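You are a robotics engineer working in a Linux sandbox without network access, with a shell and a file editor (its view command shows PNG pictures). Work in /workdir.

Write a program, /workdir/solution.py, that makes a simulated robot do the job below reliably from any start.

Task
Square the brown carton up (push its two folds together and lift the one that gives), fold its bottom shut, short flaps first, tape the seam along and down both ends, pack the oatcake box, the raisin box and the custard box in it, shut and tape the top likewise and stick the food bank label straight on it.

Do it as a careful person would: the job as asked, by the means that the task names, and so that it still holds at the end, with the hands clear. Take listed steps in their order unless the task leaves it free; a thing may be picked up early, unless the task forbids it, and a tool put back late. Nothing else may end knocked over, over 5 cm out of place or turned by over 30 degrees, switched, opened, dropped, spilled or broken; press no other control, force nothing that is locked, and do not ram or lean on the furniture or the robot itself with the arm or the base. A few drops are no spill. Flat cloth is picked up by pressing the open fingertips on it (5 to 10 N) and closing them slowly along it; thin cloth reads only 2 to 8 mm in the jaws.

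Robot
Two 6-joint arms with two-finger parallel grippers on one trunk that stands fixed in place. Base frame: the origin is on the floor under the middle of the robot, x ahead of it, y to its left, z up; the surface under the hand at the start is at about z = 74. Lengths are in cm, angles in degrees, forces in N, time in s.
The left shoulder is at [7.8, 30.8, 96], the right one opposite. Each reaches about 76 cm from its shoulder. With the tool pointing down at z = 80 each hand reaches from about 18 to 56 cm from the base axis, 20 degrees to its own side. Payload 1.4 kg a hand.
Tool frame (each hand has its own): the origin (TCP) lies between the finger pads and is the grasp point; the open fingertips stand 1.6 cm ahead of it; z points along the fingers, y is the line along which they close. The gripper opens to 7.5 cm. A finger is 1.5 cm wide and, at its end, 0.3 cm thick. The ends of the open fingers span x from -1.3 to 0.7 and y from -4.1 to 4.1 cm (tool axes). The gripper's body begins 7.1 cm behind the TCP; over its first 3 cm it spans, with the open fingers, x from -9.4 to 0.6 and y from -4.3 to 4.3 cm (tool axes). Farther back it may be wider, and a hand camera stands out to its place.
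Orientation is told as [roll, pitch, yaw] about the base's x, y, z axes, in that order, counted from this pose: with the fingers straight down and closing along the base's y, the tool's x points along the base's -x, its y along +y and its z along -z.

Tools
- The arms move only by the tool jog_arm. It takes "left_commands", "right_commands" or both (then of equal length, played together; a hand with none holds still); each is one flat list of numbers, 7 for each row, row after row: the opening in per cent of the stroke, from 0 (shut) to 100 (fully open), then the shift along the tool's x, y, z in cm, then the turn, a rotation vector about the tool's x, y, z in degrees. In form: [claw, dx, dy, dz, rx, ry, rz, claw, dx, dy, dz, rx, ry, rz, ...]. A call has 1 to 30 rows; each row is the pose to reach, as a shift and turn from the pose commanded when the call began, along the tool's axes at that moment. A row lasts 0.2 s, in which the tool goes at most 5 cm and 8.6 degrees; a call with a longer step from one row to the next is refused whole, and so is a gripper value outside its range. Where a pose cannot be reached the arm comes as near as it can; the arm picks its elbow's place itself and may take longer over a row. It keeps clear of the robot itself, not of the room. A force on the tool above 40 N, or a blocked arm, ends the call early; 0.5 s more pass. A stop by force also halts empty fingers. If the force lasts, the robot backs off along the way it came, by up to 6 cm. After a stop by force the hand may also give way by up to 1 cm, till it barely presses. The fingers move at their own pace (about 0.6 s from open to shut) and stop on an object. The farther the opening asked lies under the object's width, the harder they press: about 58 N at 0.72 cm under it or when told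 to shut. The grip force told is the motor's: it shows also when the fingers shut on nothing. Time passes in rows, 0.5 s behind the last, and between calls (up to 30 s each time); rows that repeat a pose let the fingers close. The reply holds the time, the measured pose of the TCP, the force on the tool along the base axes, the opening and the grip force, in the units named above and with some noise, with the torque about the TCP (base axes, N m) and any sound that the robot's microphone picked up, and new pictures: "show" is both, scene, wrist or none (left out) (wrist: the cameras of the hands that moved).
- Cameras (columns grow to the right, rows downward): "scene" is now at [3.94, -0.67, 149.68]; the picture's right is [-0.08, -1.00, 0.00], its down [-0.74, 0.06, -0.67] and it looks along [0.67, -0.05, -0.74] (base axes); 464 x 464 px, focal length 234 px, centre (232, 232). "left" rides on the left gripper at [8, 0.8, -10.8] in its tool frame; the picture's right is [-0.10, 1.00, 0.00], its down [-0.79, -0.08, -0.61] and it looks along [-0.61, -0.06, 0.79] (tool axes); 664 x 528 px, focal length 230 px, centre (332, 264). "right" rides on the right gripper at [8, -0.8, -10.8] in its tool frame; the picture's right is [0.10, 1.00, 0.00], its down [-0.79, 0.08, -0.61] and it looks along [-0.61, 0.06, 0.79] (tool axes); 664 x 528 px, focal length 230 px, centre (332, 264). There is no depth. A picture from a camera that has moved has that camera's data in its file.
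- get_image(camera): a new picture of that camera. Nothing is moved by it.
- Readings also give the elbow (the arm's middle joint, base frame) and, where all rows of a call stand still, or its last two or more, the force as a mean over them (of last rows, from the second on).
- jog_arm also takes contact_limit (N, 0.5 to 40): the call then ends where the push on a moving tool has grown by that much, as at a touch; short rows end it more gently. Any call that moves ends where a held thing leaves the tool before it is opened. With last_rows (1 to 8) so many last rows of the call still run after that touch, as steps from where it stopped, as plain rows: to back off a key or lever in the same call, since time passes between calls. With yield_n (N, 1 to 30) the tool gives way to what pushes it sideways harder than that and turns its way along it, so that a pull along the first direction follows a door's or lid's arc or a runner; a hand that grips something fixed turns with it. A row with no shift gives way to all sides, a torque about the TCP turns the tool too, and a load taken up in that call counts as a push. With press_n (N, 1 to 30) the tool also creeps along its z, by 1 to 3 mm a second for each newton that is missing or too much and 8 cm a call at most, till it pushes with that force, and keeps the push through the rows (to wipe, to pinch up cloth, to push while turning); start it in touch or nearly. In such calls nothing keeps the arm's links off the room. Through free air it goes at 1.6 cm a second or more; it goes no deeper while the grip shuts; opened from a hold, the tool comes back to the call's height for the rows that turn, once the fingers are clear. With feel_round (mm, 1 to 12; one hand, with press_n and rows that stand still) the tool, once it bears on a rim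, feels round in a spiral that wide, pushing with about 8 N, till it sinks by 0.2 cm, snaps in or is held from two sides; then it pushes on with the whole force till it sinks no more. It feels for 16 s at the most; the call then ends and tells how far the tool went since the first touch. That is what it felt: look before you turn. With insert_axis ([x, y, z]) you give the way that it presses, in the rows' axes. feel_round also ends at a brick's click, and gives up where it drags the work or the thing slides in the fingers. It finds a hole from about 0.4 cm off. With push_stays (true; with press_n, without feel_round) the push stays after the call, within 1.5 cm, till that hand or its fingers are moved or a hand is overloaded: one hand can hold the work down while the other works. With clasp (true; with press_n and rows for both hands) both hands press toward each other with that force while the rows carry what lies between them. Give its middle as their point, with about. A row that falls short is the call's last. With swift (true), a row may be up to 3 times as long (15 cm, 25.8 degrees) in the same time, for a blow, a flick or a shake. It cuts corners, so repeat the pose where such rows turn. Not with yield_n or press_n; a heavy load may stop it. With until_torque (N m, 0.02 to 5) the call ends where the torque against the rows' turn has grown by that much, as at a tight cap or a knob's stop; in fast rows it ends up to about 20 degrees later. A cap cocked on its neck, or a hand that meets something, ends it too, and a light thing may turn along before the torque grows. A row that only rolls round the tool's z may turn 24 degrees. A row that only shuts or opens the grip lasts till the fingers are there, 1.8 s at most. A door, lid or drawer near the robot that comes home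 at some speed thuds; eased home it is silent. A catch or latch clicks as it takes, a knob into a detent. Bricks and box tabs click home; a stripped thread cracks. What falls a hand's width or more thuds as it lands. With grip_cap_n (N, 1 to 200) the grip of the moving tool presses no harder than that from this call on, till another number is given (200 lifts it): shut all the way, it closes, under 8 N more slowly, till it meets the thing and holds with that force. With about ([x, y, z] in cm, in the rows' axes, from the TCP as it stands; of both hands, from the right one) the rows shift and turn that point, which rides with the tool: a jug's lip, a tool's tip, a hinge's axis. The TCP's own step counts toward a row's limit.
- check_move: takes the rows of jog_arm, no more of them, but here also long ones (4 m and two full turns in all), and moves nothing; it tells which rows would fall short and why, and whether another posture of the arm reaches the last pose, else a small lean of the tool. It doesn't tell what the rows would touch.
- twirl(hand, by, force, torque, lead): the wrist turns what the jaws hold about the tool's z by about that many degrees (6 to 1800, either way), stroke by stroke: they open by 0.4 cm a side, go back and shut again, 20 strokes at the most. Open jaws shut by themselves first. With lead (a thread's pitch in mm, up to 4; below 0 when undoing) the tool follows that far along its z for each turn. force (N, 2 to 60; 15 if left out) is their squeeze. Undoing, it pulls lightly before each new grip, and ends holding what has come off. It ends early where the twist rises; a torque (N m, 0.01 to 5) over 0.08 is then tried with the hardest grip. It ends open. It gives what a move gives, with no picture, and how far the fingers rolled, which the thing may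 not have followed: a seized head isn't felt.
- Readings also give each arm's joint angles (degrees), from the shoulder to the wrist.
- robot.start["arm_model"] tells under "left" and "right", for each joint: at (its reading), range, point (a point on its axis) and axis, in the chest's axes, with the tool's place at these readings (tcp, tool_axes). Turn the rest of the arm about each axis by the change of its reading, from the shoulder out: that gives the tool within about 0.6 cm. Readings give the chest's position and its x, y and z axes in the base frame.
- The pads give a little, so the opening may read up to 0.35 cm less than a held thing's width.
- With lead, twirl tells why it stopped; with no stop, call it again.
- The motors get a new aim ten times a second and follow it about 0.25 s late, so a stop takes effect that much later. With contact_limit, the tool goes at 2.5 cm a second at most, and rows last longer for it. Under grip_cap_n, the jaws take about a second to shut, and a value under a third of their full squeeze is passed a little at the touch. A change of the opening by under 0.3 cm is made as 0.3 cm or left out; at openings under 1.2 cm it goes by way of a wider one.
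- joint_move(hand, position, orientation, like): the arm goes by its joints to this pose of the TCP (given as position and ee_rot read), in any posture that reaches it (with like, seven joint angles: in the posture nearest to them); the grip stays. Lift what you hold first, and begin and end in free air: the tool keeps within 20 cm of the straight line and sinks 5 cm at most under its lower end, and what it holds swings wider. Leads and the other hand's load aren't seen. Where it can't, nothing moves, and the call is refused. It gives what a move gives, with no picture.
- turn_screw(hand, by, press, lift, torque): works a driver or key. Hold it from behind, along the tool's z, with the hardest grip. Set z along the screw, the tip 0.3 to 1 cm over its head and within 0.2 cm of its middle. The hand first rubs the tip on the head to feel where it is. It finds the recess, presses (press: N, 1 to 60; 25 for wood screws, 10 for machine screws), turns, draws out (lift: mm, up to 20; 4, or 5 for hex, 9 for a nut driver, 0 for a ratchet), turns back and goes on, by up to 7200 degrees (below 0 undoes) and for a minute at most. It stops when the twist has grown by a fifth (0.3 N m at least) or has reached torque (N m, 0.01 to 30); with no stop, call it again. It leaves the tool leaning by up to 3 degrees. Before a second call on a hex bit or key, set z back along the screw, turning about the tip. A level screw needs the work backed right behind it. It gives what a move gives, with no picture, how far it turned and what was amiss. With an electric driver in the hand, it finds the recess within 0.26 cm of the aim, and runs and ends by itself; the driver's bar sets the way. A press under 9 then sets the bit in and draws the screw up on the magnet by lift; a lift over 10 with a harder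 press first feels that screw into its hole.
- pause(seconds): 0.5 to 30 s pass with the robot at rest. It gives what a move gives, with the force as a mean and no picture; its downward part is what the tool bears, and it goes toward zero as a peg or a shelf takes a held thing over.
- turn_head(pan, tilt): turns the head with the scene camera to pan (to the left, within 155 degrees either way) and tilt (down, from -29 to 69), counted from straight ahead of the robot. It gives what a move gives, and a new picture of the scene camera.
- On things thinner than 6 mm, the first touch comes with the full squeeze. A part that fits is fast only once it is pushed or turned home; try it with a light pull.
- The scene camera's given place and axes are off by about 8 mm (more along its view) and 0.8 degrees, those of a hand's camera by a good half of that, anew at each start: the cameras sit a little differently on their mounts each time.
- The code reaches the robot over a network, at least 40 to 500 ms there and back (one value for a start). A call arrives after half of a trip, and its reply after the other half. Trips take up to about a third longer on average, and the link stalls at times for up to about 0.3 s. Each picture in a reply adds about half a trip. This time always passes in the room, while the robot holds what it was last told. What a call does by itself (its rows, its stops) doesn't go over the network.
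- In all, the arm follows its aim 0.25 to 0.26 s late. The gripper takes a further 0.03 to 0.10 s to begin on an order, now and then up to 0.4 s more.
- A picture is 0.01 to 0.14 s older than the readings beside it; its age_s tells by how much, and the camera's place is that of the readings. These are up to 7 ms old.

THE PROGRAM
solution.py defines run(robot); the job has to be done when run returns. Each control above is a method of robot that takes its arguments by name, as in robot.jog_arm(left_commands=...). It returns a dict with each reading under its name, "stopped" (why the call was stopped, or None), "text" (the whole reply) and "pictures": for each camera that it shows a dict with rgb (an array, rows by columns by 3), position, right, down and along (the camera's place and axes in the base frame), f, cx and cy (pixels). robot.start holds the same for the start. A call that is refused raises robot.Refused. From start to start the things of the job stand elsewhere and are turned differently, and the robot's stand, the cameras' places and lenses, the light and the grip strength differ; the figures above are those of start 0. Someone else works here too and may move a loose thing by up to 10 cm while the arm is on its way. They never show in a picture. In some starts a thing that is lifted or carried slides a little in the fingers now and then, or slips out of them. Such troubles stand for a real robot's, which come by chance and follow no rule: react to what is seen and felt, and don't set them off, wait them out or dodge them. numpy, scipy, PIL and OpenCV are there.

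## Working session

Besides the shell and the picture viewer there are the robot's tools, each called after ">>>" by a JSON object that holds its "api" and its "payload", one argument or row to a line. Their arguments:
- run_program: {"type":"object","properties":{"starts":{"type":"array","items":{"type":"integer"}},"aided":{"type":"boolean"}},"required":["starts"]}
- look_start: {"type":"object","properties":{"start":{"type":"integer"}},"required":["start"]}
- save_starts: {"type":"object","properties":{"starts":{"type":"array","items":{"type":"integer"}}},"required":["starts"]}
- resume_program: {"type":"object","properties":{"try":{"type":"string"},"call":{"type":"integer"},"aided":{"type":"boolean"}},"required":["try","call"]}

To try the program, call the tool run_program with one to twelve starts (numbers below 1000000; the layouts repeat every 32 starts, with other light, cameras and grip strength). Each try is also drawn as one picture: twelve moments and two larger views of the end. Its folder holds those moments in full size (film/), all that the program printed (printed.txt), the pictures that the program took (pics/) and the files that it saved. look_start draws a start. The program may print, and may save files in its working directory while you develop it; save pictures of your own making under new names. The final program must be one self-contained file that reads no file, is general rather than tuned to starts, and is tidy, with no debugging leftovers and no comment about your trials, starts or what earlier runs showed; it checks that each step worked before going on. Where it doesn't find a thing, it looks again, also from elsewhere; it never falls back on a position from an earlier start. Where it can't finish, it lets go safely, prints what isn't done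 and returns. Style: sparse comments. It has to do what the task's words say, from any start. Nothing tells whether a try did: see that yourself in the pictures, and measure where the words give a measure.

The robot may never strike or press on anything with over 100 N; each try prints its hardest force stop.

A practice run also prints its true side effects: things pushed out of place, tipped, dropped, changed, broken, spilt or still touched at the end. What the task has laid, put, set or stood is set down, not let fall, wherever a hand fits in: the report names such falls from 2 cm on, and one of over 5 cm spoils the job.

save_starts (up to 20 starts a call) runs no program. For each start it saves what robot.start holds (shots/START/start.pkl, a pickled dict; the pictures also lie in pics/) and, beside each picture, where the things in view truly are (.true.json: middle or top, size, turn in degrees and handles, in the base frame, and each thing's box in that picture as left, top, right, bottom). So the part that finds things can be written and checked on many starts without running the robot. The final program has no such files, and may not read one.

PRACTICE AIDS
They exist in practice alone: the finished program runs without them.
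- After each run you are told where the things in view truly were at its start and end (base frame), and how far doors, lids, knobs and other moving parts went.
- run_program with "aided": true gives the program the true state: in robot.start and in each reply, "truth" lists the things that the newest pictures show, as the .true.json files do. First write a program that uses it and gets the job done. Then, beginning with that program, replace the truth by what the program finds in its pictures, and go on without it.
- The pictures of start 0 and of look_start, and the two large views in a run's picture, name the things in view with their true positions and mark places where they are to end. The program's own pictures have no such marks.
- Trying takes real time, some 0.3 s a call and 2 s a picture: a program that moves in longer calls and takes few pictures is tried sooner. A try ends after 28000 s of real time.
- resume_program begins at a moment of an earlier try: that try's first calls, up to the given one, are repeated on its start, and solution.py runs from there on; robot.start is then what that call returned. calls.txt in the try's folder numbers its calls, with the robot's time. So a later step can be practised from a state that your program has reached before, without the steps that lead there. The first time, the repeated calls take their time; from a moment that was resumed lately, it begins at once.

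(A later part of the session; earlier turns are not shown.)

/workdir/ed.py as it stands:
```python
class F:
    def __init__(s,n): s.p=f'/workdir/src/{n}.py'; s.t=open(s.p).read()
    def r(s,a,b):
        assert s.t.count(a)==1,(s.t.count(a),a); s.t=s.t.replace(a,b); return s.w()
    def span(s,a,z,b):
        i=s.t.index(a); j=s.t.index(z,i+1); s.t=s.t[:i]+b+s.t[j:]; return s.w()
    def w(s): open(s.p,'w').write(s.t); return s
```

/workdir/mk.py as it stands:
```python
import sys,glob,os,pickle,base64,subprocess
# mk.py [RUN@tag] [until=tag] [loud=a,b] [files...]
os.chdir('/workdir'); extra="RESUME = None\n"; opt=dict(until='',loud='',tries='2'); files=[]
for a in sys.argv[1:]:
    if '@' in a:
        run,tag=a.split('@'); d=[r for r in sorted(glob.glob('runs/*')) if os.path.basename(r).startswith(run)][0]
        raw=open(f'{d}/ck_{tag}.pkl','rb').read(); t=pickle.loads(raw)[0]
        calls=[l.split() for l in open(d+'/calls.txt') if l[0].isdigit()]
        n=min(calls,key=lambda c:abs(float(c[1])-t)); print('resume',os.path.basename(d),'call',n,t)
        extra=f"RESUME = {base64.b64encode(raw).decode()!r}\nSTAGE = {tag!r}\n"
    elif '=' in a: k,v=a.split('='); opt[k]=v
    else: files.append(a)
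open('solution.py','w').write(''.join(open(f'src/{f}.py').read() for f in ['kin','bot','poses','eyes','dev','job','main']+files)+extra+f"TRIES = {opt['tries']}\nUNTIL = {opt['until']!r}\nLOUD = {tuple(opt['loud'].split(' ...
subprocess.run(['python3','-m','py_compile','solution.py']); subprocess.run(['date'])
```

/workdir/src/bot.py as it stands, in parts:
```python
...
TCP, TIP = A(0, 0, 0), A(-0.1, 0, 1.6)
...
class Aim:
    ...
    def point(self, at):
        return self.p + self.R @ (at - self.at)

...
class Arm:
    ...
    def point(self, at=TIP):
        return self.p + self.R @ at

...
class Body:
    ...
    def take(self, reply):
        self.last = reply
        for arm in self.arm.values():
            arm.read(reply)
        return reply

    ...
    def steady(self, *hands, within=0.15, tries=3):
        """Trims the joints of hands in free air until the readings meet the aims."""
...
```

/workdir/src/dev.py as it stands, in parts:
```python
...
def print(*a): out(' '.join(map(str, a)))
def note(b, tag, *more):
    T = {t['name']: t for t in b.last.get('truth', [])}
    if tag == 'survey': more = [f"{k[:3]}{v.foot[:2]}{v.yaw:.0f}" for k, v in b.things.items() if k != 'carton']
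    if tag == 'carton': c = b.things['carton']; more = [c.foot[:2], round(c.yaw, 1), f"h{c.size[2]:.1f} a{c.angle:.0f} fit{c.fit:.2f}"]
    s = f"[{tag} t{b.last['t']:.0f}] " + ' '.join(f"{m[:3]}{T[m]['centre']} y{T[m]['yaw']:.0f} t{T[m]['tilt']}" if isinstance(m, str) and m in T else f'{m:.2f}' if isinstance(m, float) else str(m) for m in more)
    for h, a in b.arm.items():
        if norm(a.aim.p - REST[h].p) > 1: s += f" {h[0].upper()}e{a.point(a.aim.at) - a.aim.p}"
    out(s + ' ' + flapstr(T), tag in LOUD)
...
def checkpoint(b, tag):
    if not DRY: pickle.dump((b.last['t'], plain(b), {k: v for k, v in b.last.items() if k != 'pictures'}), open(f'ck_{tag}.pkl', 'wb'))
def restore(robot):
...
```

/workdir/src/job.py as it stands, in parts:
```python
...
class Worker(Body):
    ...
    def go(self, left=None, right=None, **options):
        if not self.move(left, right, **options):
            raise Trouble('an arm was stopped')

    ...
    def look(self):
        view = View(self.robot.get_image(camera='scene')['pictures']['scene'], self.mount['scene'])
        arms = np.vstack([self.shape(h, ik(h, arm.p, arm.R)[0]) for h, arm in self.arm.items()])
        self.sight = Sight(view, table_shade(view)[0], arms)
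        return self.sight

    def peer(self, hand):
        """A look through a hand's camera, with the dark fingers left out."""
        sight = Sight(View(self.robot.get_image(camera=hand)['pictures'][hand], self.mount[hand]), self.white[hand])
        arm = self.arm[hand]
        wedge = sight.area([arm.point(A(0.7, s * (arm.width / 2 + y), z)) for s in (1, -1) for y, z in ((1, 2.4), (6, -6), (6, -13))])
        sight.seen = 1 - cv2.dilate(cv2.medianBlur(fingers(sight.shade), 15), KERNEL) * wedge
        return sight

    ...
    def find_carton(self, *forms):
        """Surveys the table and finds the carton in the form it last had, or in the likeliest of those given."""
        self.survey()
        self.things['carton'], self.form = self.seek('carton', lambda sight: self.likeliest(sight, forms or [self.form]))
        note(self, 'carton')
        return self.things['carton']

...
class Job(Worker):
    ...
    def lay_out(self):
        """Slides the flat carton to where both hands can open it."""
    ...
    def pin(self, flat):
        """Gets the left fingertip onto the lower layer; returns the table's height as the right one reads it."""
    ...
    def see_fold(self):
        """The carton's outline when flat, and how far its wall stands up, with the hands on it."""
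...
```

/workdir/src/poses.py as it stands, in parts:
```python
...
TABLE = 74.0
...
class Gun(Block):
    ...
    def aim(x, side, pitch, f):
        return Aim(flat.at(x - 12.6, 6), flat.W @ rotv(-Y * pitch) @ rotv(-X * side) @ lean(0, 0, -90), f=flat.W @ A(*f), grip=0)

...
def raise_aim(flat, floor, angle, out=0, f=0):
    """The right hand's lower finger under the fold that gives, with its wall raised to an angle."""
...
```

View /workdir/tmp/m.png

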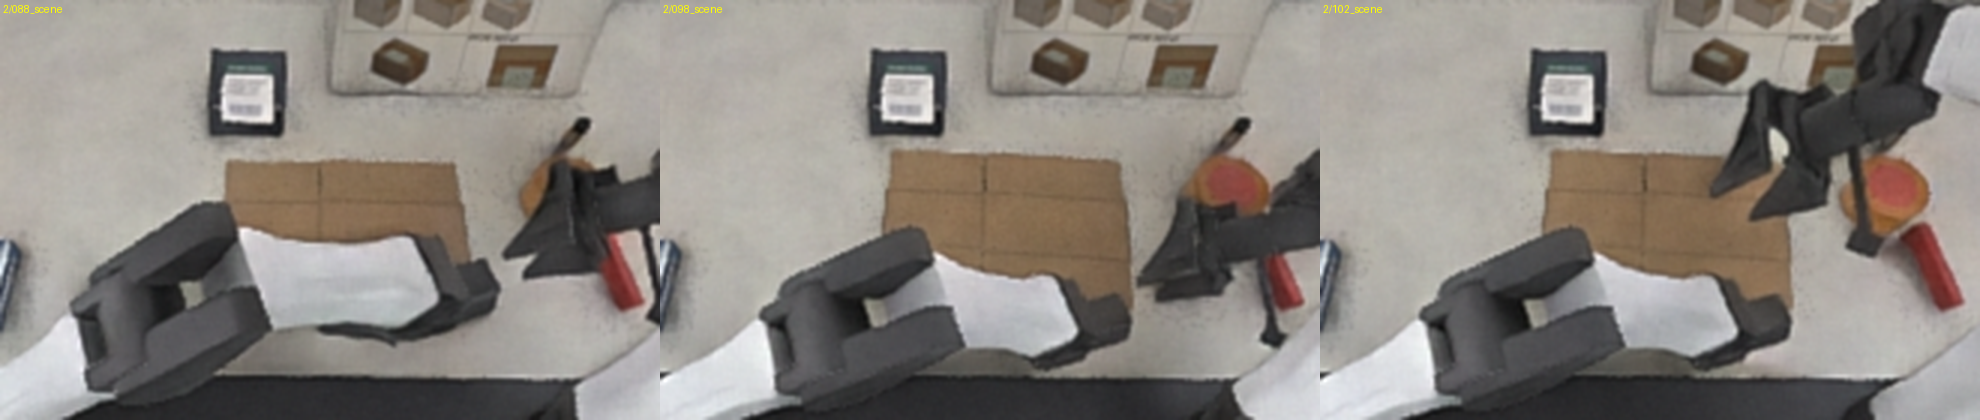

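```bash
cd /workdir && cat > src/x1.py <<'E'

def run(robot):
    self = b = restore(robot)
    b.find_carton(); b.lay_out(); flat = b.things['carton']
    floor = b.pin(flat); b.floor = floor; checkpoint(b, 'pin')
    flat, angle = b.see_fold(); print(floor)
    for out in (2, 0.5, -0.5, -1.5, -2.4):
        b.go(right=raise_aim(flat, floor + 0.25, 0, out), step=0.6)
        b.take(robot.get_image(camera='scene')) if 0 else None
        note(b, 'x', out, 'brown carton', b.right.force); b.peer('right'); b.peer('left')
    b.look()
    robot.turn_head(pan=150, tilt=-20)
E
python3 mk.py 104_start2@room x1 loud=x
```

```text
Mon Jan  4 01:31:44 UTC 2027
resume 104_start2 call ['62', '99.8', 's', 'jog_arm'] 99.8
```

>>> {"api": "resume_program", "payload": {
  "try": "104_start2",
  "call": 62,
  "aided": true
}}

```text
start 2: the program ran to its end; ended at 146 s after 37 calls; force stops 0; side effects: wj carton front bottom is still touched; picture: runs/105_start2/film.png
truly, at the start (base frame, cm): brown carton middle [37.0, -12.5, 74.2], turned -90.0 degrees; oatcake box middle [26.3, 6.2, 76.0], turned -99.0 degrees; brown carton inside top [32.5, -12.5, 81.8], turned -90.0 degrees; raisin box middle [37.3, 6.3, 75.8], turned 72.0 degrees; custard box middle [48.2, 11.4, 76.1], turned -106.0 degrees; food bank label middle [59.0, 0.0, 81.5], turned -90.0 degrees; brown carton left bottom flap middle [28.5, -9.0, 74.8], turned to 0.0 degrees (shut 90.0, open 0.0); brown carton front bottom flap middle [28.1, -12.5, 74.2], turned to 0.0 degrees (shut 90.0, open 0.0); brown carton left wall middle [37.0, -9.0, 74.8], turned to 2.0 degrees (shut 90.0, open 0.0); brown carton back bottom flap middle [28.1, -27.5, 75.1], turned to 0.0 degrees (shut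 90.0, open 0.0); brown carton back wall middle [37.0, -27.5, 75.1], turned to 178.0 degrees (shut 90.0, open 0.0); brown carton left top flap middle [45.5, -9.0, 74.8], turned to 0.0 degrees (shut 90.0, open 0.0); brown carton front top flap middle [45.9, -12.5, 74.2], turned to 0.0 degrees (shut 90.0, open 0.0); brown carton back top flap middle [45.9, -27.5, 75.1], turned to 0.0 degrees (shut 90.0, open 0.0); label feeder middle [61.6, 0.0, 77.7], turned -90.0 degrees; red tape gun middle [43.4, -49.6, 76.9], turned 10.0 degrees
truly, at the end (base frame, cm): brown carton middle [43.5, -7.7, 74.2], turned -94.0 degrees; brown carton inside top [39.0, -7.3, 81.9], turned -94.0 degrees; raisin box middle [41.5, 45.5, 75.8], turned -4.0 degrees; food bank label middle [61.6, 0.0, 81.5], turned -91.0 degrees; brown carton front bottom flap middle [34.6, -7.0, 74.2], turned to -0.1 degrees (shut 90.0, open 0.0); brown carton left bottom flap middle [35.3, -3.5, 74.8], turned to 0.4 degrees (shut 90.0, open 0.0); brown carton right bottom flap middle [33.6, -25.5, 74.4], turned to -0.0 degrees (shut 90.0, open 0.0); brown carton back bottom flap middle [33.4, -21.9, 75.1], turned to 0.0 degrees (shut 90.0, open 0.0); brown carton left wall middle [43.7, -4.2, 74.8], turned to 2.0 degrees (shut 90.0, open 0.0); brown carton back wall middle [42.3, -22.6, 75.1], turned to 178.0 degrees (shut 90.0, open 0.0); brown carton back top flap middle [51.2, -23.3, 75.1], turned to 0.0 degrees (shut 90.0, open 0.0); brown carton front top flap middle [52.3, -8.4, 74.2], turned to 0.0 degrees (shut 90.0, open 0.0); brown carton left top flap middle [52.2, -4.8, 74.8], turned to 0.0 degrees (shut 90.0, open 0.0); red tape gun middle [43.4, -49.6, 76.9], turned 10.0 degrees; label feeder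 middle [64.2, 0.0, 77.7], turned -91.0 degrees
truly, parts that move: brown carton left bottom flap turns from 90 (shut) to 0 (open) degrees: 0 at the start, 0 to 0.4 on the way, 0.4 at the end; brown carton front bottom flap turns from 90 (shut) to 0 (open) degrees: 0 at the start, -0.1 to 0 on the way, -0.1 at the end; brown carton left wall turns from 90 (shut) to 0 (open) degrees: 2 at the start, 2 to 2 on the way, 2 at the end; brown carton back bottom flap turns from 90 (shut) to 0 (open) degrees: 0 at the start, 0 to 0 on the way, 0 at the end; brown carton back wall turns from 90 (shut) to 0 (open) degrees: 178 at the start, 178 to 178 on the way, 178 at the end; brown carton left top flap turns from 90 (shut) to 0 (open) degrees: 0 at the start, 0 to 0 on the way, 0 at the end; brown carton front top flap turns from 90 (shut) to 0 (open) degrees: 0 at the start, 0 to 0 on the way, 0 at the end; brown carton back top flap turns from 90 (shut) to 0 (open) degrees: 0 at the start, 0 to 0 on the way, 0 at the end
3.1271314009675137
[x t137] 2 bro[43.5, -7.7, 74.2] y-94 t0 [3.5 -2.4 -3.7] Le[-0.2 -0. -0.5] Re[-0.6 0.3 -0.3] lw=2
[x t139] 0.50 bro[43.5, -7.7, 74.2] y-94 t0 [1.6 -2.2 -2. ] Le[-0.2 -0. -0.5] Re[-0.3 0.1 -0.2] lw=2
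[x t140] -0.50 bro[43.5, -7.7, 74.2] y-94 t0 [1.7 -3.8 -0.7] Le[-0.2 -0. -0.5] Re[-0.2 0.1 -0.2] lw=2
[x t141] -1.50 bro[43.5, -7.7, 74.2] y-94 t0 [1.3 -4. -1.6] Le[-0.2 -0. -0.5] Re[-0.2 0. -0.2] lw=2
[x t143] -2.40 bro[43.5, -7.7, 74.2] y-94 t0 [3.7 -4.6 -2.1] Le[-0.2 -0. -0.5] Re[-0.3 0. -0.2] lw=2
```

```bash
cd /workdir && python3 - <<'E'
from ed import F
F('bot').r("""    def point(self, at=TIP):
        return self.p + self.R @ at""","""    def point(self, at=None):
        return self.p + self.R @ (self.aim.at if at is None else at)""")
j=F('job')
j.r("""            self.steady('left', within=0.12)
            self.go(aim(x, z + up), step=0.5)
""","""            note(self, 'pin0', z, bare - TABLE, 'brown carton')
            self.steady('left', within=0.12)
            note(self, 'pin1')
            self.go(aim(x, z + up), step=0.5)
            note(self, 'pin2', 'brown carton')
""")
E
cat > src/x1.py <<'E'

_note = note
def note(b, tag, *m):
    _note(b, tag, *m)
    if tag in ('pin1', 'pin2', 'pin'): b.peer('left')
    if tag in ('under',): b.peer('right')
E
python3 mk.py 104_start30@room x1 loud=pin0,pin1,pin2,pin,under,raised,bent until=upend tries=2
```

```text
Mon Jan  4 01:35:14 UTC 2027
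resume 104_start30 call ['34', '53.0', 's', 'jog_arm'] 53.0
```

```bash
cd /workdir && cat src/poses.py && cat src/job.py
```

```text
# ---------------------------------------------------------------- the things, and the hands' poses on them

TABLE = 74.0
LONG, WIDE, WALL, FLAP = 11.2, 7.7, 10.1, 7.5
FLAT, TUBE, LYING = A(25.2, 37.4, 1.3), A(25.2, 22.8, 15.8), A(17.9, 22.8, 15.8)
UPTURNED, UPRIGHT = 17.7, 10.6
BOXES = {'oatcake box': A(13, 5.6, 4), 'raisin box': A(10, 5.4, 3.6), 'custard box': A(11, 5.5, 4.2)}
LABEL, FEEDER = A(11.4, 7.6, 7.5), A(11.8, 12, 7.5)
HOLDS = {'oatcake box': (-1, -10), 'raisin box': (0, -10), 'custard box': (-2.2, 0)}
GUN_GRIP = frame(A(cos(60), 0, -sin(60)), A(1, 0, 1))
HEAD = {'pan': 0, 'tilt': 69}
LOOKOUT = {hand: Aim((30, 36 * s, 108), lean(-35 * s, 12), TCP, grip=100) for hand, s in SIDE.items()}
HANDLE, HUB, ROLLER = A(2.3, 0, -0.8), A(12.8, 2.7, 0), A(23.4, -3.4, 0)
GUN_BALLS = np.array([[-4, 0, 0, 2.2], [0, 0, 0, 2.2], [4, 0, 0, 2.2], [*HUB, 5.6], [18, -1, 0, 3.5], [*ROLLER, 2]])


class Gun(Block):
    """The tape gun lying on its side, told by the middle of its handle."""

    def __init__(self, foot, yaw, size=(0, 0, 0)):
        super().__init__(foot, yaw, size)

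    def rim(self):
        return np.array([[*self.at(x, y, 2.9), r] for x, y, _, r in GUN_BALLS])

    def gap(self, s):
        return apart(self.rim(), s)


def eased(hand, aim):
    """The aim with the tool leant outward just as far as the arm needs."""
    axis = unit(np.cross(aim.p - A(6, 30 * SIDE[hand], 0), Z))
    leant = (aim.but(R=rotv(axis * tilt) @ aim.R) for tilt in range(0, 46, 3))
    return next((a for a in leant if a.joints(hand)[1] > 3), aim)


def box_aim(box, grasp, up=0, grip=None):
    """grasp: how far the jaws sit from the middle, and their pitch, side lean and turn on the box."""
    shift, pitch, side, turn = grasp
    W = box.W @ rotv(Z * turn)
    R = W @ rpy(side, pitch, 0)
    tcp = W @ A(shift, 0, box.size[2] - 0.4 - abs(side) / 40)
    return Aim(box.at(z=up), R, -R.T @ tcp, grip=grip)


def pack_grasps(name):
    return [(*HOLDS[name], 0, turn) for turn in (0, 180)]


def pack_way(carton, size, count):
    """The jaws' way down between the standing flaps, for the first, second or third box."""
    z = size[2] + 0.3
    if count == 2:
        return [eased('left', Aim(carton.at(-3.2, -2, z + up), carton.W @ DOWN, TCP)) for up in (20, 15, 11, 6.5, 3.7)]
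    x, tilt = ((-3, 8), (3.6, -13))[count]
    way = [(0, 1.5, 25, 0), (0, 1.5, 15, 0), (0, 1.5, 9.2, 0), (0.8, -1.1, 9.2, 0), (0.9, -1.2, 7.2, 2), (1, -2.2, z + 1.8, 10), (1, -2.3, z + 0.4, 10)]
    return [eased('left', Aim(carton.at(x * k, y, h), carton.W @ rotv(Y * tilt * k) @ lean(-90, pitch), TCP)) for k, y, h, pitch in way]


def off_body(hand, aims, margin):
    """The first of the aims that keeps so far from the robot's base plate, or else the last."""
    def gap(aim):
        q = aim.joints(hand)[0]
        return off_plate(balls(hand, q + give(hand, q, aim.p, aim.f), (aim.grip or 0) * 0.075))

    return next((aim for aim in aims if gap(aim) > margin), aims[-1])


def drag_aim(flat, hand, z, f=(0, 0, 0)):
    R = lean(-40, 25) if hand == 'left' else lean(15, 15)
    aim = eased(hand, Aim(flat.at(-2, 14 * SIDE[hand], z), R, f=(0, 0, -6), grip=0))
    return off_body(hand, [aim.but(R=rotv(Y * tilt) @ aim.R) for tilt in range(0, 21, 2)], 2.5).but(f=f)


def pin_aims(flat):
    """The left fingertip on the lower layer's near edge: as it feels its way, and as it holds, leant clear of the rising walls."""
    def aim(x, side, pitch, f):
        return Aim(flat.at(x - 12.6, 6), flat.W @ rotv(-Y * pitch) @ rotv(-X * side) @ lean(0, 0, -90), f=flat.W @ A(*f), grip=0)

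    y = flat.at(-12.6, 6)[1]
    sides = [np.interp(y, [-24, -14, -6], [28, 10, 4]), -8, -20][:3 if y > -10 else 1]
    options = [(side, pitch, (3, 0, 14 - pitch)) for pitch in (34, 32, 30) for side in sides]
    holds = [aim(1, *option) for option in options]
    hold = off_body('left', holds, 0.8)
    side = options[holds.index(hold)][0]
    return off_body('left', [aim(-1.6, side, pitch, (0, 0, -11)) for pitch in range(30, 8, -2)], 0.9), hold


def raise_aim(flat, floor, angle, out=0, f=0):
    """The right hand's lower finger under the fold that gives, with its wall raised to an angle."""
    up, r = np.interp(angle, [0, 20, 60, 90], [0, 0.8, 1.6, 0]), np.interp(angle, [60, 90], [15, 13.4])
    inward = A(0, sin(angle), cos(angle))
    p = A(np.interp(angle, [45, 100], [-10, 1.5]), -3.75 - r * cos(angle), floor + r * sin(angle))
    p -= inward * (0.35 + out) if angle > 60 else Y * out
    forward = np.interp(flat.at(-10, -18.7)[0], [28, 38], [-8, 22])
    R = rotv(X * np.interp(angle, [0, 30, 80, 140], [48, 45, 25, 20])) @ lean(0, np.interp(angle, [30, 100], [forward, 2]))
    return Aim(flat.at(*p), flat.W @ R, TIP - A(0, 3.8, up), flat.W @ (Y if angle < 90 else inward) * f, 100)


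def upend_aim(lying, angle, pitch=None, depth=2.5, up=0.5, grip=0):
    """The right jaws round the upper near flap, with the carton tipped over its far edge by an angle."""
    length = lying.size[0]
    R = rotv(Y * (pitch or np.clip(angle, 27, 84))) @ frame(A(cos(30), sin(30), 0), A(sin(30), -cos(30), 0))
    return Aim(lying.at(length / 2, 0, up) + lying.W @ rotv(Y * angle) @ A(depth - length, -1.5, 15.4), lying.W @ R, TCP, grip=grip)


def flap_axes(carton, hand, long, angle):
    """A folding flap's outward normal, and the way from its crease to its edge."""
    out = carton.W @ (-X if long else Y) * SIDE[hand]
    return np.array([out * cos(angle) + Z * sin(angle), Z * cos(angle) - out * sin(angle)])


def flap_aim(carton, hinge, hand, long, angle, out=0, push=0, down=0):
    s, axes = SIDE[hand], flap_axes(carton, hand, long, angle)
    if long:
        way = np.interp(carton.foot[0] + carton.yaw * 0.3 + hinge * 0.4, [47, 53], [91, 73])
        out += (s < 0) * 2.3 * cos(way) * max(1 - angle / 45, 0)
        p = carton.at(-s * WIDE, 2 * s - 1 - (hinge == UPRIGHT), hinge) + A(0.5 + out, np.interp(angle, [30, 90], [6, 5.5])) @ axes
        tilt = np.interp(carton.foot[0], [36, 39], [54, 60]) if hinge == UPTURNED else np.interp(angle, [30, 58, 90], [54, 50, 34])
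        R, at = lean(0, tilt) if s > 0 else lean(way, 57), TIP
    else:
        p = carton.at(0, s * LONG, hinge - 0.4) + A(0.3 + out, 5.9) @ axes
        R, at = lean(-s * 90, np.interp(angle, [0, 45, 90, 135, 152], [18, 22, 30, 28, 18])), TIP - X * np.interp(angle, [20, 60], [0.7, 0])
    return Aim(p, carton.W @ R, at, -push * axes[0] - Z * down, 100 * (s > 0 or not long))


def hold_aim(carton, hinge, z, f=0, brace=0):
    return Aim(carton.at(0, 8.3, hinge + z), carton.W @ lean(-90, 34), f=carton.W @ A(0, -brace, -f), grip=100)


def swivel_aim(gun, turn, up=0, grip=None):
    return eased('right', Aim(gun.at(2, 0, 2.9 + up), gun.W @ lean(turn, 0), TCP, grip=grip))


def gun_aim(gun, up=0, grip=100):
    return Aim(gun.at(*HANDLE) + Z * (2.9 + up), gun.W @ GUN_GRIP, TCP, grip=grip)


def roller_aim(carton, hinge, roller, x, y, z, fy=0, fz=0):
    R = np.column_stack([-Z, -Y, -X]) @ GUN_GRIP
    return Aim(carton.at(x, y, hinge + z), carton.W @ R, roller, carton.W @ A(0, fy, fz), 0)


def inspect_aim(carton, hinge):
    return eased('right', Aim(carton.at(0, -LONG - 11, hinge + 3), carton.W @ lean(90, 55), TCP, grip=100))


def clasp_aim(centre, way, reach, hand, tilt, out=0, f=0, lead=0):
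    """A shut fingertip on the wall whose normal heads `way` (the left hand's), or on the one opposite."""
    outward = SIDE[hand] * A(cos(way), sin(way), 0)
    p = centre + outward * (reach + 0.4 + out) + np.cross(Z, outward) * lead
    return eased(hand, Aim(p, lean(-SIDE[hand] * 74, tilt), f=-outward * f, grip=0))


def shove_aim(carton, hand, way, out=0):
    """A shut fingertip by the end of the near wall (way 1) or the far one (way -1)."""
    s = SIDE[hand]
    return eased(hand, Aim(carton.at(-way * (WIDE + 0.5 + out), s * 8.3, 7.5), carton.W @ lean(-s * (90 - 6 * way), 52), grip=0))


def topple_aim(carton, edge, hand, angle, out=0, f=0):
    """A shut fingertip as a pivot on an end wall, with the carton tipped over its far edge by an angle."""
    s, k = SIDE[hand], np.interp(angle, [0, 40], [0, 1])
    W = rotv(Z * carton.yaw * (1 - k))
    p = carton.at(WIDE) * (1 - k) + edge * k + W @ rotv(Y * angle) @ A(-12.3, s * (LONG + 0.4 + out), 12)
    return Aim(p, W @ rotv(-Y * 12) @ rotv(-X * 42 * s) @ DOWN, f=-W @ Y * s * f, grip=0)


def label_aim(label, hand, depth, up=0, grip=40, tilt=68):
    return Aim(label.at(depth - 5.7, 0, 7.5 + up), label.W @ lean(0, tilt, 90 * SIDE[hand]), grip=grip)


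def stick_aim(place, hand, tilt, back, up, grip=0):
    s = SIDE[hand]
    return Aim(place.at(0, s * (3.8 + back), up), place.W @ lean(-90 * s, tilt, 90 * s), grip=grip)


def rub_aim(place, hand, x, y, up, f=0):
    s = SIDE[hand]
    return Aim(place.at(x, s * y, up), place.W @ lean(-90 * s, 40), f=-Z * f, grip=0)


def spacing(a, b):
    return min(a.gap(b.rim()), b.gap(a.rim()))


def blend(a, b, t, period=180):
    return type(a)(a.foot + (b.foot - a.foot) * t, a.yaw + wrap(b.yaw - a.yaw, period) * t, a.size)


# ---------------------------------------------------------------- looking and recovering

class Worker(Body):
    def __init__(self, robot):
        super().__init__(robot)
        self.table = Block((65, -10, TABLE - 10), 0, (90, 150, 10))
        self.things, self.packed, self.put_down = {}, [], None
        self.form, self.hinge, self.ride = FLAT_FORM, UPTURNED, 1.1
        self.label = self.gun_home = self.feeder_home = self.holder = None
        pictures = robot.start['pictures']
        self.white = {hand: table_shade(View(pictures[hand]))[1] for hand in HANDS}
        self.mount = {hand: find_hand_mount(pictures[hand], self.white[hand], self.arm[hand]) for hand in HANDS}

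    def blocks(self, *without):
        return [self.table] + [b for name, b in self.things.items() if name not in without]

    def slack(self, hand, aims, *without):
        """The least room, in cm, that these aims leave to the joints' limits and to things not meant to be touched."""
        least = np.inf
        for aim in aims:
            q, margin = aim.joints(hand)
            if margin < 0:
                return margin - 10
            s = balls(hand, q, (aim.grip or 0) * 0.075)
            asked = balls(hand, q + give(hand, q, aim.p, aim.f)) if aim.f.any() else s
            least = min(least, margin / 3, off_plate(s), off_plate(asked), *(b.gap(s) for b in self.blocks(*without)[1:]))
        return least

    def go(self, left=None, right=None, **options):
        if not self.move(left, right, **options):
            raise Trouble('an arm was stopped')

    def one(self, hand, aims, **options):
        self.go(**{hand: aims}, **options)

    def both(self, aims, **options):
        self.go(*map(aims, HANDS), **options)

    def leave(self, hand):
        way, self.arm[hand].way_out = self.arm[hand].way_out, []
        self.one(hand, way, step=1.5)

    def wait(self, seconds):
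        self.take(self.robot.pause(seconds=seconds))

    def look(self):
        view = View(self.robot.get_image(camera='scene')['pictures']['scene'], self.mount['scene'])
        arms = np.vstack([self.shape(h, ik(h, arm.p, arm.R)[0]) for h, arm in self.arm.items()])
        self.sight = Sight(view, table_shade(view)[0], arms)
        return self.sight

    def peer(self, hand):
        """A look through a hand's camera, with the dark fingers left out."""
        sight = Sight(View(self.robot.get_image(camera=hand)['pictures'][hand], self.mount[hand]), self.white[hand])
        arm = self.arm[hand]
        wedge = sight.area([arm.point(A(0.7, s * (arm.width / 2 + y), z)) for s in (1, -1) for y, z in ((1, 2.4), (6, -6), (6, -13))])
        sight.seen = 1 - cv2.dilate(cv2.medianBlur(fingers(sight.shade), 15), KERNEL) * wedge
        return sight

    def seek(self, name, finder):
        """Finds a thing in the newest picture, or else from other places."""
        found = finder(self.sight)
        for pan, tilt in ((25, 62), (-25, 62)):
            if found is None:
                self.take(self.robot.turn_head(pan=pan, tilt=tilt))
                found = finder(self.look())
                self.take(self.robot.turn_head(**HEAD))
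        for hand in HANDS:
            if found is None:
                self.travel(**{hand: LOOKOUT[hand]})
                found = finder(self.peer(hand))
                self.rest()
        if found is None:
            raise Trouble(f'the {name} is not to be seen as it should be')
        return found

    def survey(self):
        self.rest()
        self.look()
        for name in BOXES:
            if name not in self.packed:
                self.things[name] = self.seek(name, lambda sight: sight.box(name, self.top))
        self.things['gun'] = self.seek('tape gun', lambda sight: sight.gun(self.top))
        self.find_label(self.label is None)
        note(self, 'survey')

    def find_label(self, needed):
        def finder(sight):
            return sight.label(Block((self.edge + 36, self.side - 50, TABLE), 0, (36, 100, 5)))

        self.label = self.seek('label', finder) if needed else finder(self.sight) or self.label
        self.things['feeder'] = Block(self.label.at(1.4), self.label.yaw, (14.2, 12, 7.6))

    def likeliest(self, sight, forms):
        fits = [(sight.card(self.top, self.things.get('gun'), form), form) for form in forms]
        return max((f for f in fits if f[0] and f[0].fit > 0.88), key=lambda f: f[0].fit, default=None)

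    def find_carton(self, *forms):
        """Surveys the table and finds the carton in the form it last had, or in the likeliest of those given."""
        self.survey()
        self.things['carton'], self.form = self.seek('carton', lambda sight: self.likeliest(sight, forms or [self.form]))
        note(self, 'carton')
        return self.things['carton']

    def expect(self, place, form=None):
        self.form = form or self.form
        self.things['carton'] = Block(place.foot, place.yaw, self.form.size)

    def unmoved(self, name, old, new, within):
        note(self, 'unmoved', name, new and (new.foot - old.foot)[:2], new and round(wrap(new.yaw - old.yaw, 180), 1), getattr(new, 'fit', ''))
        if new is None or norm(new.foot - old.foot) > within or abs(wrap(new.yaw - old.yaw, 180)) > 5 * within:
            raise Trouble(f'the {name} has moved')
        return new

    def confirm_carton(self):
        carton = self.things['carton']
        self.unmoved('carton', carton, self.look().card(self.top, self.things.get('gun'), self.form, carton), 1.6)

    def back_off(self):
        """Sets down what a hand still holds and takes both hands clear."""
        for hand, arm in self.arm.items():
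            if arm.width < 1 and arm.load:
                arm.held = arm.load = self.put_down = None
            way, arm.way_out, arm.loose = arm.way_out, [], arm.loose and self.holder is not None
            if not way and norm(arm.p - REST[hand].p) > 4:
                grip = arm.grip if arm.held is not None or arm.grip < 5 and arm.width < 0.15 else min(100, arm.width / 0.075 + 30)
< truncated lines 320-761 >
...a out: {**flaps('left')(out), 'right': short(45, out)})
            self.go(right=[short(70, 0, 2), short(95, 0, 11)], step=1)
            self.crease(carton, True, ['left'], angles[:8])
            self.go(right=[short(85), short(50, 3), short(30, 5)], step=1.5)
            self.crease(carton, True, ['left'], angles[8:])
            self.leave_flaps(carton, True, {'left': 90})
            self.go([flap_aim(aside, self.hinge, 'left', True, *more) for more in ((45, 1.5), (56,), (74, 0, 3), (90, 0, 11))], step=1.2)
            self.touch_flaps(flaps('right'), False)
            self.crease(carton, True, ['right'], angles)
        else:
            self.touch_flaps(flaps(*HANDS))
            self.crease(carton, True, HANDS, angles)
        self.go(flap_aim(aside, self.hinge, 'left', True, 90, 0, 9), flap_aim(carton, self.hinge, 'right', True, 90, 0, 9))
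        self.wait(4)
        self.leave_flaps(carton, True, {'right': 90})
        self.leave_flaps(aside, True, {'left': 90})
        self.go(self.left.aim.but((0, 3, 4)), self.right.aim.but((-1, -6, 3)))
        note(self, 'short')
        self.expect(carton, standing(self.hinge, 90, 53))
        self.find_carton(self.form, before)
        if self.form is before:
            raise Trouble('a long flap still stands')

    def hold(self, carton):
        """Presses both long flaps shut under the left hand's open jaws."""
        above = carton.size[2] - self.hinge
        self.travel(hold_aim(carton, self.hinge, above + 3))
        self.confirm_carton()
        self.steady('left')
        self.go([hold_aim(carton, self.hinge, min(z, above), f) for z, f in ((4, 0), (2, 3), (0.4, 8), (0.4, 15))], step=1)
        note(self, 'held')
        if abs(self.left.point()[2] - self.left.aim.p[2]) > 1.3:
            raise Trouble('the flaps do not lie flat')
        self.things['carton'] = Block(carton.foot, carton.yaw, (*carton.size[:2], self.hinge + 0.3))

    # ------------------------------------------------------------ tape

    def confirm_gun(self, gun):
        return self.unmoved('tape gun', gun, self.peer('right').gun(Block(gun.at(6), 0, (36, 36, 6))), 2.5)

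    def swivel_gun(self, to):
        """Slides and turns the gun on the table toward a place, as far as the wrist allows."""
        def within_reach(t, turn):
            return all(swivel_aim(blend(gun, to, k, 360), turn).joints('right')[1] > 2 for k in np.linspace(0, t, 9))

        gun = self.things['gun']
        share, turn = next((way for way in product((1, 0.75, 0.5, 0.25), (0, 180)) if within_reach(*way)), (0, 0))
        if not share:
            raise Trouble('the tape gun is out of reach')
        way = [blend(gun, to, t, 360) for t in np.linspace(0, share, 5)]
        self.travel(right=swivel_aim(gun, turn, 8, 100))
        self.confirm_gun(gun)
        self.go(right=swivel_aim(gun, turn), step=2)
        self.go(right=swivel_aim(gun, turn, 0, 0), hold=3, grip_cap_n=200)
        if not 1.5 < self.right.width < 3.6:
            raise Trouble('missed the tape gun')
        self.go(right=[swivel_aim(place, turn, 0.5) for place in way] + [swivel_aim(way[-1], turn)], step=1, turn=3)
        self.go(right=swivel_aim(way[-1], turn, 0, 100), hold=2)
        self.go(right=swivel_aim(way[-1], turn, 8))
        self.things['gun'] = way[-1]
        self.survey()

    def gun_slack(self, gun):
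        return self.slack('right', [gun_aim(gun, up) for up in (0, 8)], 'gun')

    def gun_station(self, gun):
        """The nearest place for the gun where the hand can take it the way it tapes with."""
        places = [Gun(gun.foot + (x, y, 0), yaw) for x, y, yaw in product(range(-10, 7, 2), range(-10, 11, 2), range(20, 61, 5))]
        others = self.blocks('gun')[1:] + [Block(self.spot.foot, 0, (40, 54, 10))]
        for place in sorted(places, key=lambda g: norm(g.at(9.5) - gun.at(9.5)) + abs(g.yaw - gun.yaw) / 6):
            if place.at(-9)[0] > self.edge and self.gun_slack(place) > 3.5 and min(b.gap(place.rim()) for b in others) > 2:
                return place
        raise Trouble('no place to take the tape gun from')

    def ready_gun(self):
        self.survey()
        self.gun_home = self.gun_home or self.things['gun']
        for _ in range(4):
            if self.gun_slack(self.things['gun']) < 1:
                self.swivel_gun(self.gun_station(self.things['gun']))

    def stow_gun(self):
        """Leaves the gun as it was found."""
        for _ in range(3):
            self.survey()
            gun, home = self.things['gun'], self.gun_home
            if norm(gun.at(9.5) - home.at(9.5)) < 2 and abs(gun.yaw - home.yaw) < 10:
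                return
            self.swivel_gun(home)
        raise Trouble('the tape gun is not back in its place')

    def take_gun(self):
        gun = self.things['gun']
        self.travel(right=gun_aim(gun, 8))
        self.go(right=gun_aim(gun, 3.5))
        seen = self.confirm_gun(gun)
        self.go(right=gun_aim(seen, 3))
        self.steady('right')
        self.go(right=gun_aim(seen), step=1.2)
        self.go(right=gun_aim(seen, grip=0), hold=4, grip_cap_n=200)
        note(self, 'gun', self.right.width)
        if not 1.5 < self.right.width < 3.6:
            raise Trouble('missed the tape gun')
        place = seen if self.gun_slack(gun) > 2 else self.gun_station(gun)
        del self.things['gun']
        self.right.held = np.column_stack([(GUN_BALLS[:, :3] - HANDLE) @ GUN_GRIP, GUN_BALLS[:, 3]])
        self.right.load, self.put_down = (4.5, GUN_GRIP.T @ X * 8), lambda: self.set_gun(place)
        self.go(right=gun_aim(seen, 10, 0), step=2)
        note(self, 'gunup', 'red tape gun', self.right.p)
        return place

    def set_gun(self, place):
        self.travel(right=gun_aim(place, 9, 0), step=3, turn=6)
        note(self, 'gundown', 'red tape gun', self.right.p, self.right.width)
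        self.go(right=[gun_aim(place, 3, 0), gun_aim(place, 0.5, 0)], step=1.2)
        self.right.held = self.right.load = self.put_down = None
        self.go(right=gun_aim(place, 0.2, 0), step=1)
        self.go(right=gun_aim(place, 0.2), hold=3)
        self.things['gun'] = place
        self.go(right=gun_aim(place, 8), step=2)

    def run_tape(self, carton):
        """Lays tape up the right end wall and along the seam to just past its middle.

        The height that the roller rides at, as read, also tells by how much the camera misjudges its distance.
        """
        def aim(*more):
            return roller_aim(carton, self.hinge, roller, 0.6 * (1.7 - self.ride), *more)

        def roll(y, z, fy=0, fz=0, **options):
            self.go(hold_aim(carton, self.hinge, 0.4, 15, 0.6 * fy), aim(y, z, fy, fz), step=0.7, **options)
            at = carton.W.T @ (self.right.point(roller) - carton.at(z=self.hinge))
            note(self, 'roll', round(y, 1), round(z, 1), fy, fz, at)
            return at[1:]

        roller = GUN_GRIP.T @ (ROLLER - HANDLE)
        self.travel(right=aim(-LONG - 6, -3), step=3, turn=6)
        self.steady('right')
        seen = self.look().roller(self.right.point(roller))
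        note(self, 'roller', seen is not None and seen - self.right.point(roller))
        if seen is None:
            raise Trouble('the tape gun sits askew in the hand')
        roller = self.right.R.T @ (seen - self.right.p)
        low = max(-6.5, 5 - self.hinge)
        roll(-LONG - 3.5, low)
        self.steady('right')
        self.right.way_out = [aim(-LONG - 5, 0), aim(-LONG - 6, 5)]
        wall = roll(-LONG + 0.3, low, hold=1)[0]
        roll(wall, low, 6.5)
        roll(wall, self.ride - 2.4, 6.5)
        for z in np.arange(self.ride - 1.6, 4.5, 0.6):
            y, top = roll(wall, z, 2.5)
            if y > wall + 1.8:
                break
        else:
            raise Trouble('the roller did not get over the edge')
        self.right.way_out = []
        for y, force in ((2.8, 2), (2.4, 7.5), (2.4, 7.5)):
            top = roll(wall + y, top - 0.3, 0, -force)[1] + 0.2
        self.ride = np.clip(top, 0.3, 2.4)
        roll(wall + 14.4, top, 0.9, -7.5)
        self.go(right=[aim(wall + 14.4, top), aim(wall + 13, top + 4), aim(wall + 4, top + 6)], step=1.2)

    def tape_end(self, second):
        self.ready_gun()
        carton = self.position(taped_end=second)
        self.hold(carton)
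        place = self.take_gun()
        self.run_tape(carton)
        self.set_gun(place)
        self.go([hold_aim(carton, self.hinge, 0.4), hold_aim(carton, self.hinge, 5)], step=1.2)
        self.travel(REST['left'], inspect_aim(carton, self.hinge))
        down = self.peer('right').tape_down(carton, self.hinge)
        carton = self.find_carton(standing(self.hinge, 90, 90), self.form)
        along = min(self.sight.taped(carton, self.hinge + 0.3, side) for side in (-1, 1)[:1 + second])
        note(self, 'taped', along, down)
        if along < 0.9 or down < 3:
            raise Trouble('the tape does not cover the seam and the end')
        self.expect(carton, standing(self.hinge, 90, 90))

    # ------------------------------------------------------------ packing

    def pack(self, name):
        self.position()
        options = pack_grasps(name)
        if not self.grasps(name, options) and self.park(name):
            self.position()
        if not self.grasps(name, options):
            raise Trouble(f'no hold on the {name}')
        carton = self.things['carton']
        aims = pack_way(carton, BOXES[name], len(self.packed))
        self.lift_box(name, self.grasps(name, options)[0])
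        self.travel(aims[0], step=3)
        self.steady('left')
        self.confirm_carton()
        for i, aim in enumerate(aims[1:]):
            self.left.way_out = aims[i::-1]
            self.go(aim, step=1.2)
            note(self, 'pack', name)
        self.release(1)
        self.leave('left')
        note(self, 'pack', name)
        if not self.peer('left').patches(name, Block(carton.foot, carton.yaw, (15, 22, 8)), 8, 2):
            raise Trouble(f'the {name} is not in the carton')
        self.packed.append(name)

    # ------------------------------------------------------------ label

    def take_label(self):
        """Pinches the end that overhangs the feeder and peels the label off; returns the hand and its tilt."""
        def rating(hand, tilt):
            way = [label_aim(label, hand, *more, tilt=tilt) for more in ((-3, 2), (-1.5, 0), (1.5, 0), (-2, 12))]
            return min(self.slack(hand, way, 'feeder'), 2.5) - tilt / 50

        self.find_label(True)
        label = self.label
        hand, tilt = max(product(HANDS, (48, 55, 62, 68)), key=lambda way: rating(*way) - (way[1] < 55))
        self.travel(**{hand: label_aim(label, hand, -3, 2, tilt=tilt)})
        seen = self.peer(hand).label(Block(label.foot, 0, (30, 30, 8)))
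        label = blend(label, self.unmoved('label', label, seen, 3), 0.7)
        self.one(hand, label_aim(label, hand, -1.5, tilt=tilt))
        self.steady(hand)
        self.one(hand, label_aim(label, hand, 1.5, tilt=tilt), step=1)
        self.arm[hand].loose = True
        self.one(hand, label_aim(label, hand, 1.5, 1, 0, tilt), hold=6, grip_cap_n=15)
        note(self, 'pinch', hand, tilt, 'food bank label')
        self.one(hand, [label_aim(label, hand, 1, 4, 0, tilt), label_aim(label, hand, -2, 12, 0, tilt)], step=1.5)
        self.arm[hand].held = np.array([[0, 0, 4, 4], [0, 1.5 * SIDE[hand], 8.5, 4]])
        return hand, tilt

    def stick_label(self):
        limit = self.things['feeder'].corners()[:, 0].min() - 21
        carton = self.position(Block((max(min(39, limit), self.edge + 9, 33), -1, TABLE), 0, LABEL))
        hand, tilt = self.holder = self.holder or self.take_label()
        other, s = HANDS[hand == 'left'], SIDE[hand]
        hover, goal = (Block(carton.at(x, s * y, UPRIGHT + 0.2), carton.yaw, LABEL) for x, y in ((-2.5, 5), (2.6, 0)))
        self.travel(**{hand: stick_aim(hover, hand, tilt, -3, 11)})
        self.steady(hand)
        self.confirm_carton()
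        end = Block(hover.at(0, -5.5 * s, 3), hover.yaw, LABEL)
        seen = self.sight.label_end(end, s)
        note(self, 'over', 'food bank label', carton.yaw, seen and seen.foot - end.foot, seen and seen.yaw)
        self.arm[hand].held = self.holder = None
        if seen is None:
            self.arm[hand].loose = False
            raise Trouble('the label is not in the hand')
        place = goal
        self.one(hand, stick_aim(place, hand, tilt, -3, 10.5))
        self.steady(hand)
        self.one(hand, [stick_aim(place, hand, tilt, -9.7 * (1 - cos(a)), 0.7 + 9.7 * sin(a)) for a in (48, 36, 24, 12, 0)], step=0.8)
        note(self, 'laid', 'food bank label')
        self.travel(**{other: rub_aim(goal, other, 0, 4, 5)})
        self.one(other, [rub_aim(goal, other, 0, *more) for more in ((3.8, 0), (3.8, 0, 6), (3.8, 1), (0.3, 1.5), (0.3, 0), (0.3, 0, 9))], step=1)
        self.one(hand, stick_aim(place, hand, tilt, 0.3, 1.2, 20), hold=3)
        self.one(hand, [stick_aim(place, hand, tilt, 4.5, 1.2, 20), stick_aim(place, hand, tilt, 12, 6, 20)], step=0.8)
        self.arm[hand].loose = False
        self.one(other, [rub_aim(goal, other, 0, 0.3, up) for up in (0, 1.5, 6)], step=1.5)

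    def smooth_label(self):
        """Presses the label down all over, and checks that it lies straight."""
        carton = self.position()
        label = self.sight.stuck_label(carton, Block(carton.at(z=UPRIGHT + 0.2), carton.yaw, LABEL))
        note(self, 'done', 'food bank label', carton.yaw, label and label.foot - carton.foot, label and label.yaw)
        if label is None or abs(wrap(label.yaw - carton.yaw, 180)) > 8:
            raise Trouble('the label does not lie straight on the top')
        self.travel(rub_aim(label, 'left', 0, -3.8, 4))
        self.confirm_carton()
        for y, x in product((-3.8, 0, 3.8), (-2.2, 2.2)):
            self.go([rub_aim(label, 'left', x, y, *more) for more in ((1.5,), (0,), (0, 6), (0,), (1.5,))], step=1.5)
        self.go(self.left.aim.but(Z * 4))

    def plan(self):
        def shut(end):
            return [(f'fold the {end} short flaps', self.fold_short), (f'fold the {end} long flaps', self.fold_long),
                    (f'tape one end of the {end}', self.tape_end, False), (f'tape the other end of the {end}', self.tape_end, True)]

        return [('find the things', self.begin), ('clear the table', self.clear_table), ('make room', self.make_room),
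                ('square the carton up', self.square_up), ('stand it on end', self.stand_up, UPTURNED, TUBE_FORM), *shut('bottom'),
                ('tip it over', self.topple), ('stand it upright', self.stand_up, UPRIGHT, LYING_FORM),
                *((f'pack the {name}', self.pack, name) for name in BOXES), *shut('top'),
                ('stick the label on', self.stick_label), ('press the label down', self.smooth_label), ('put the tape gun back', self.stow_gun)]
```

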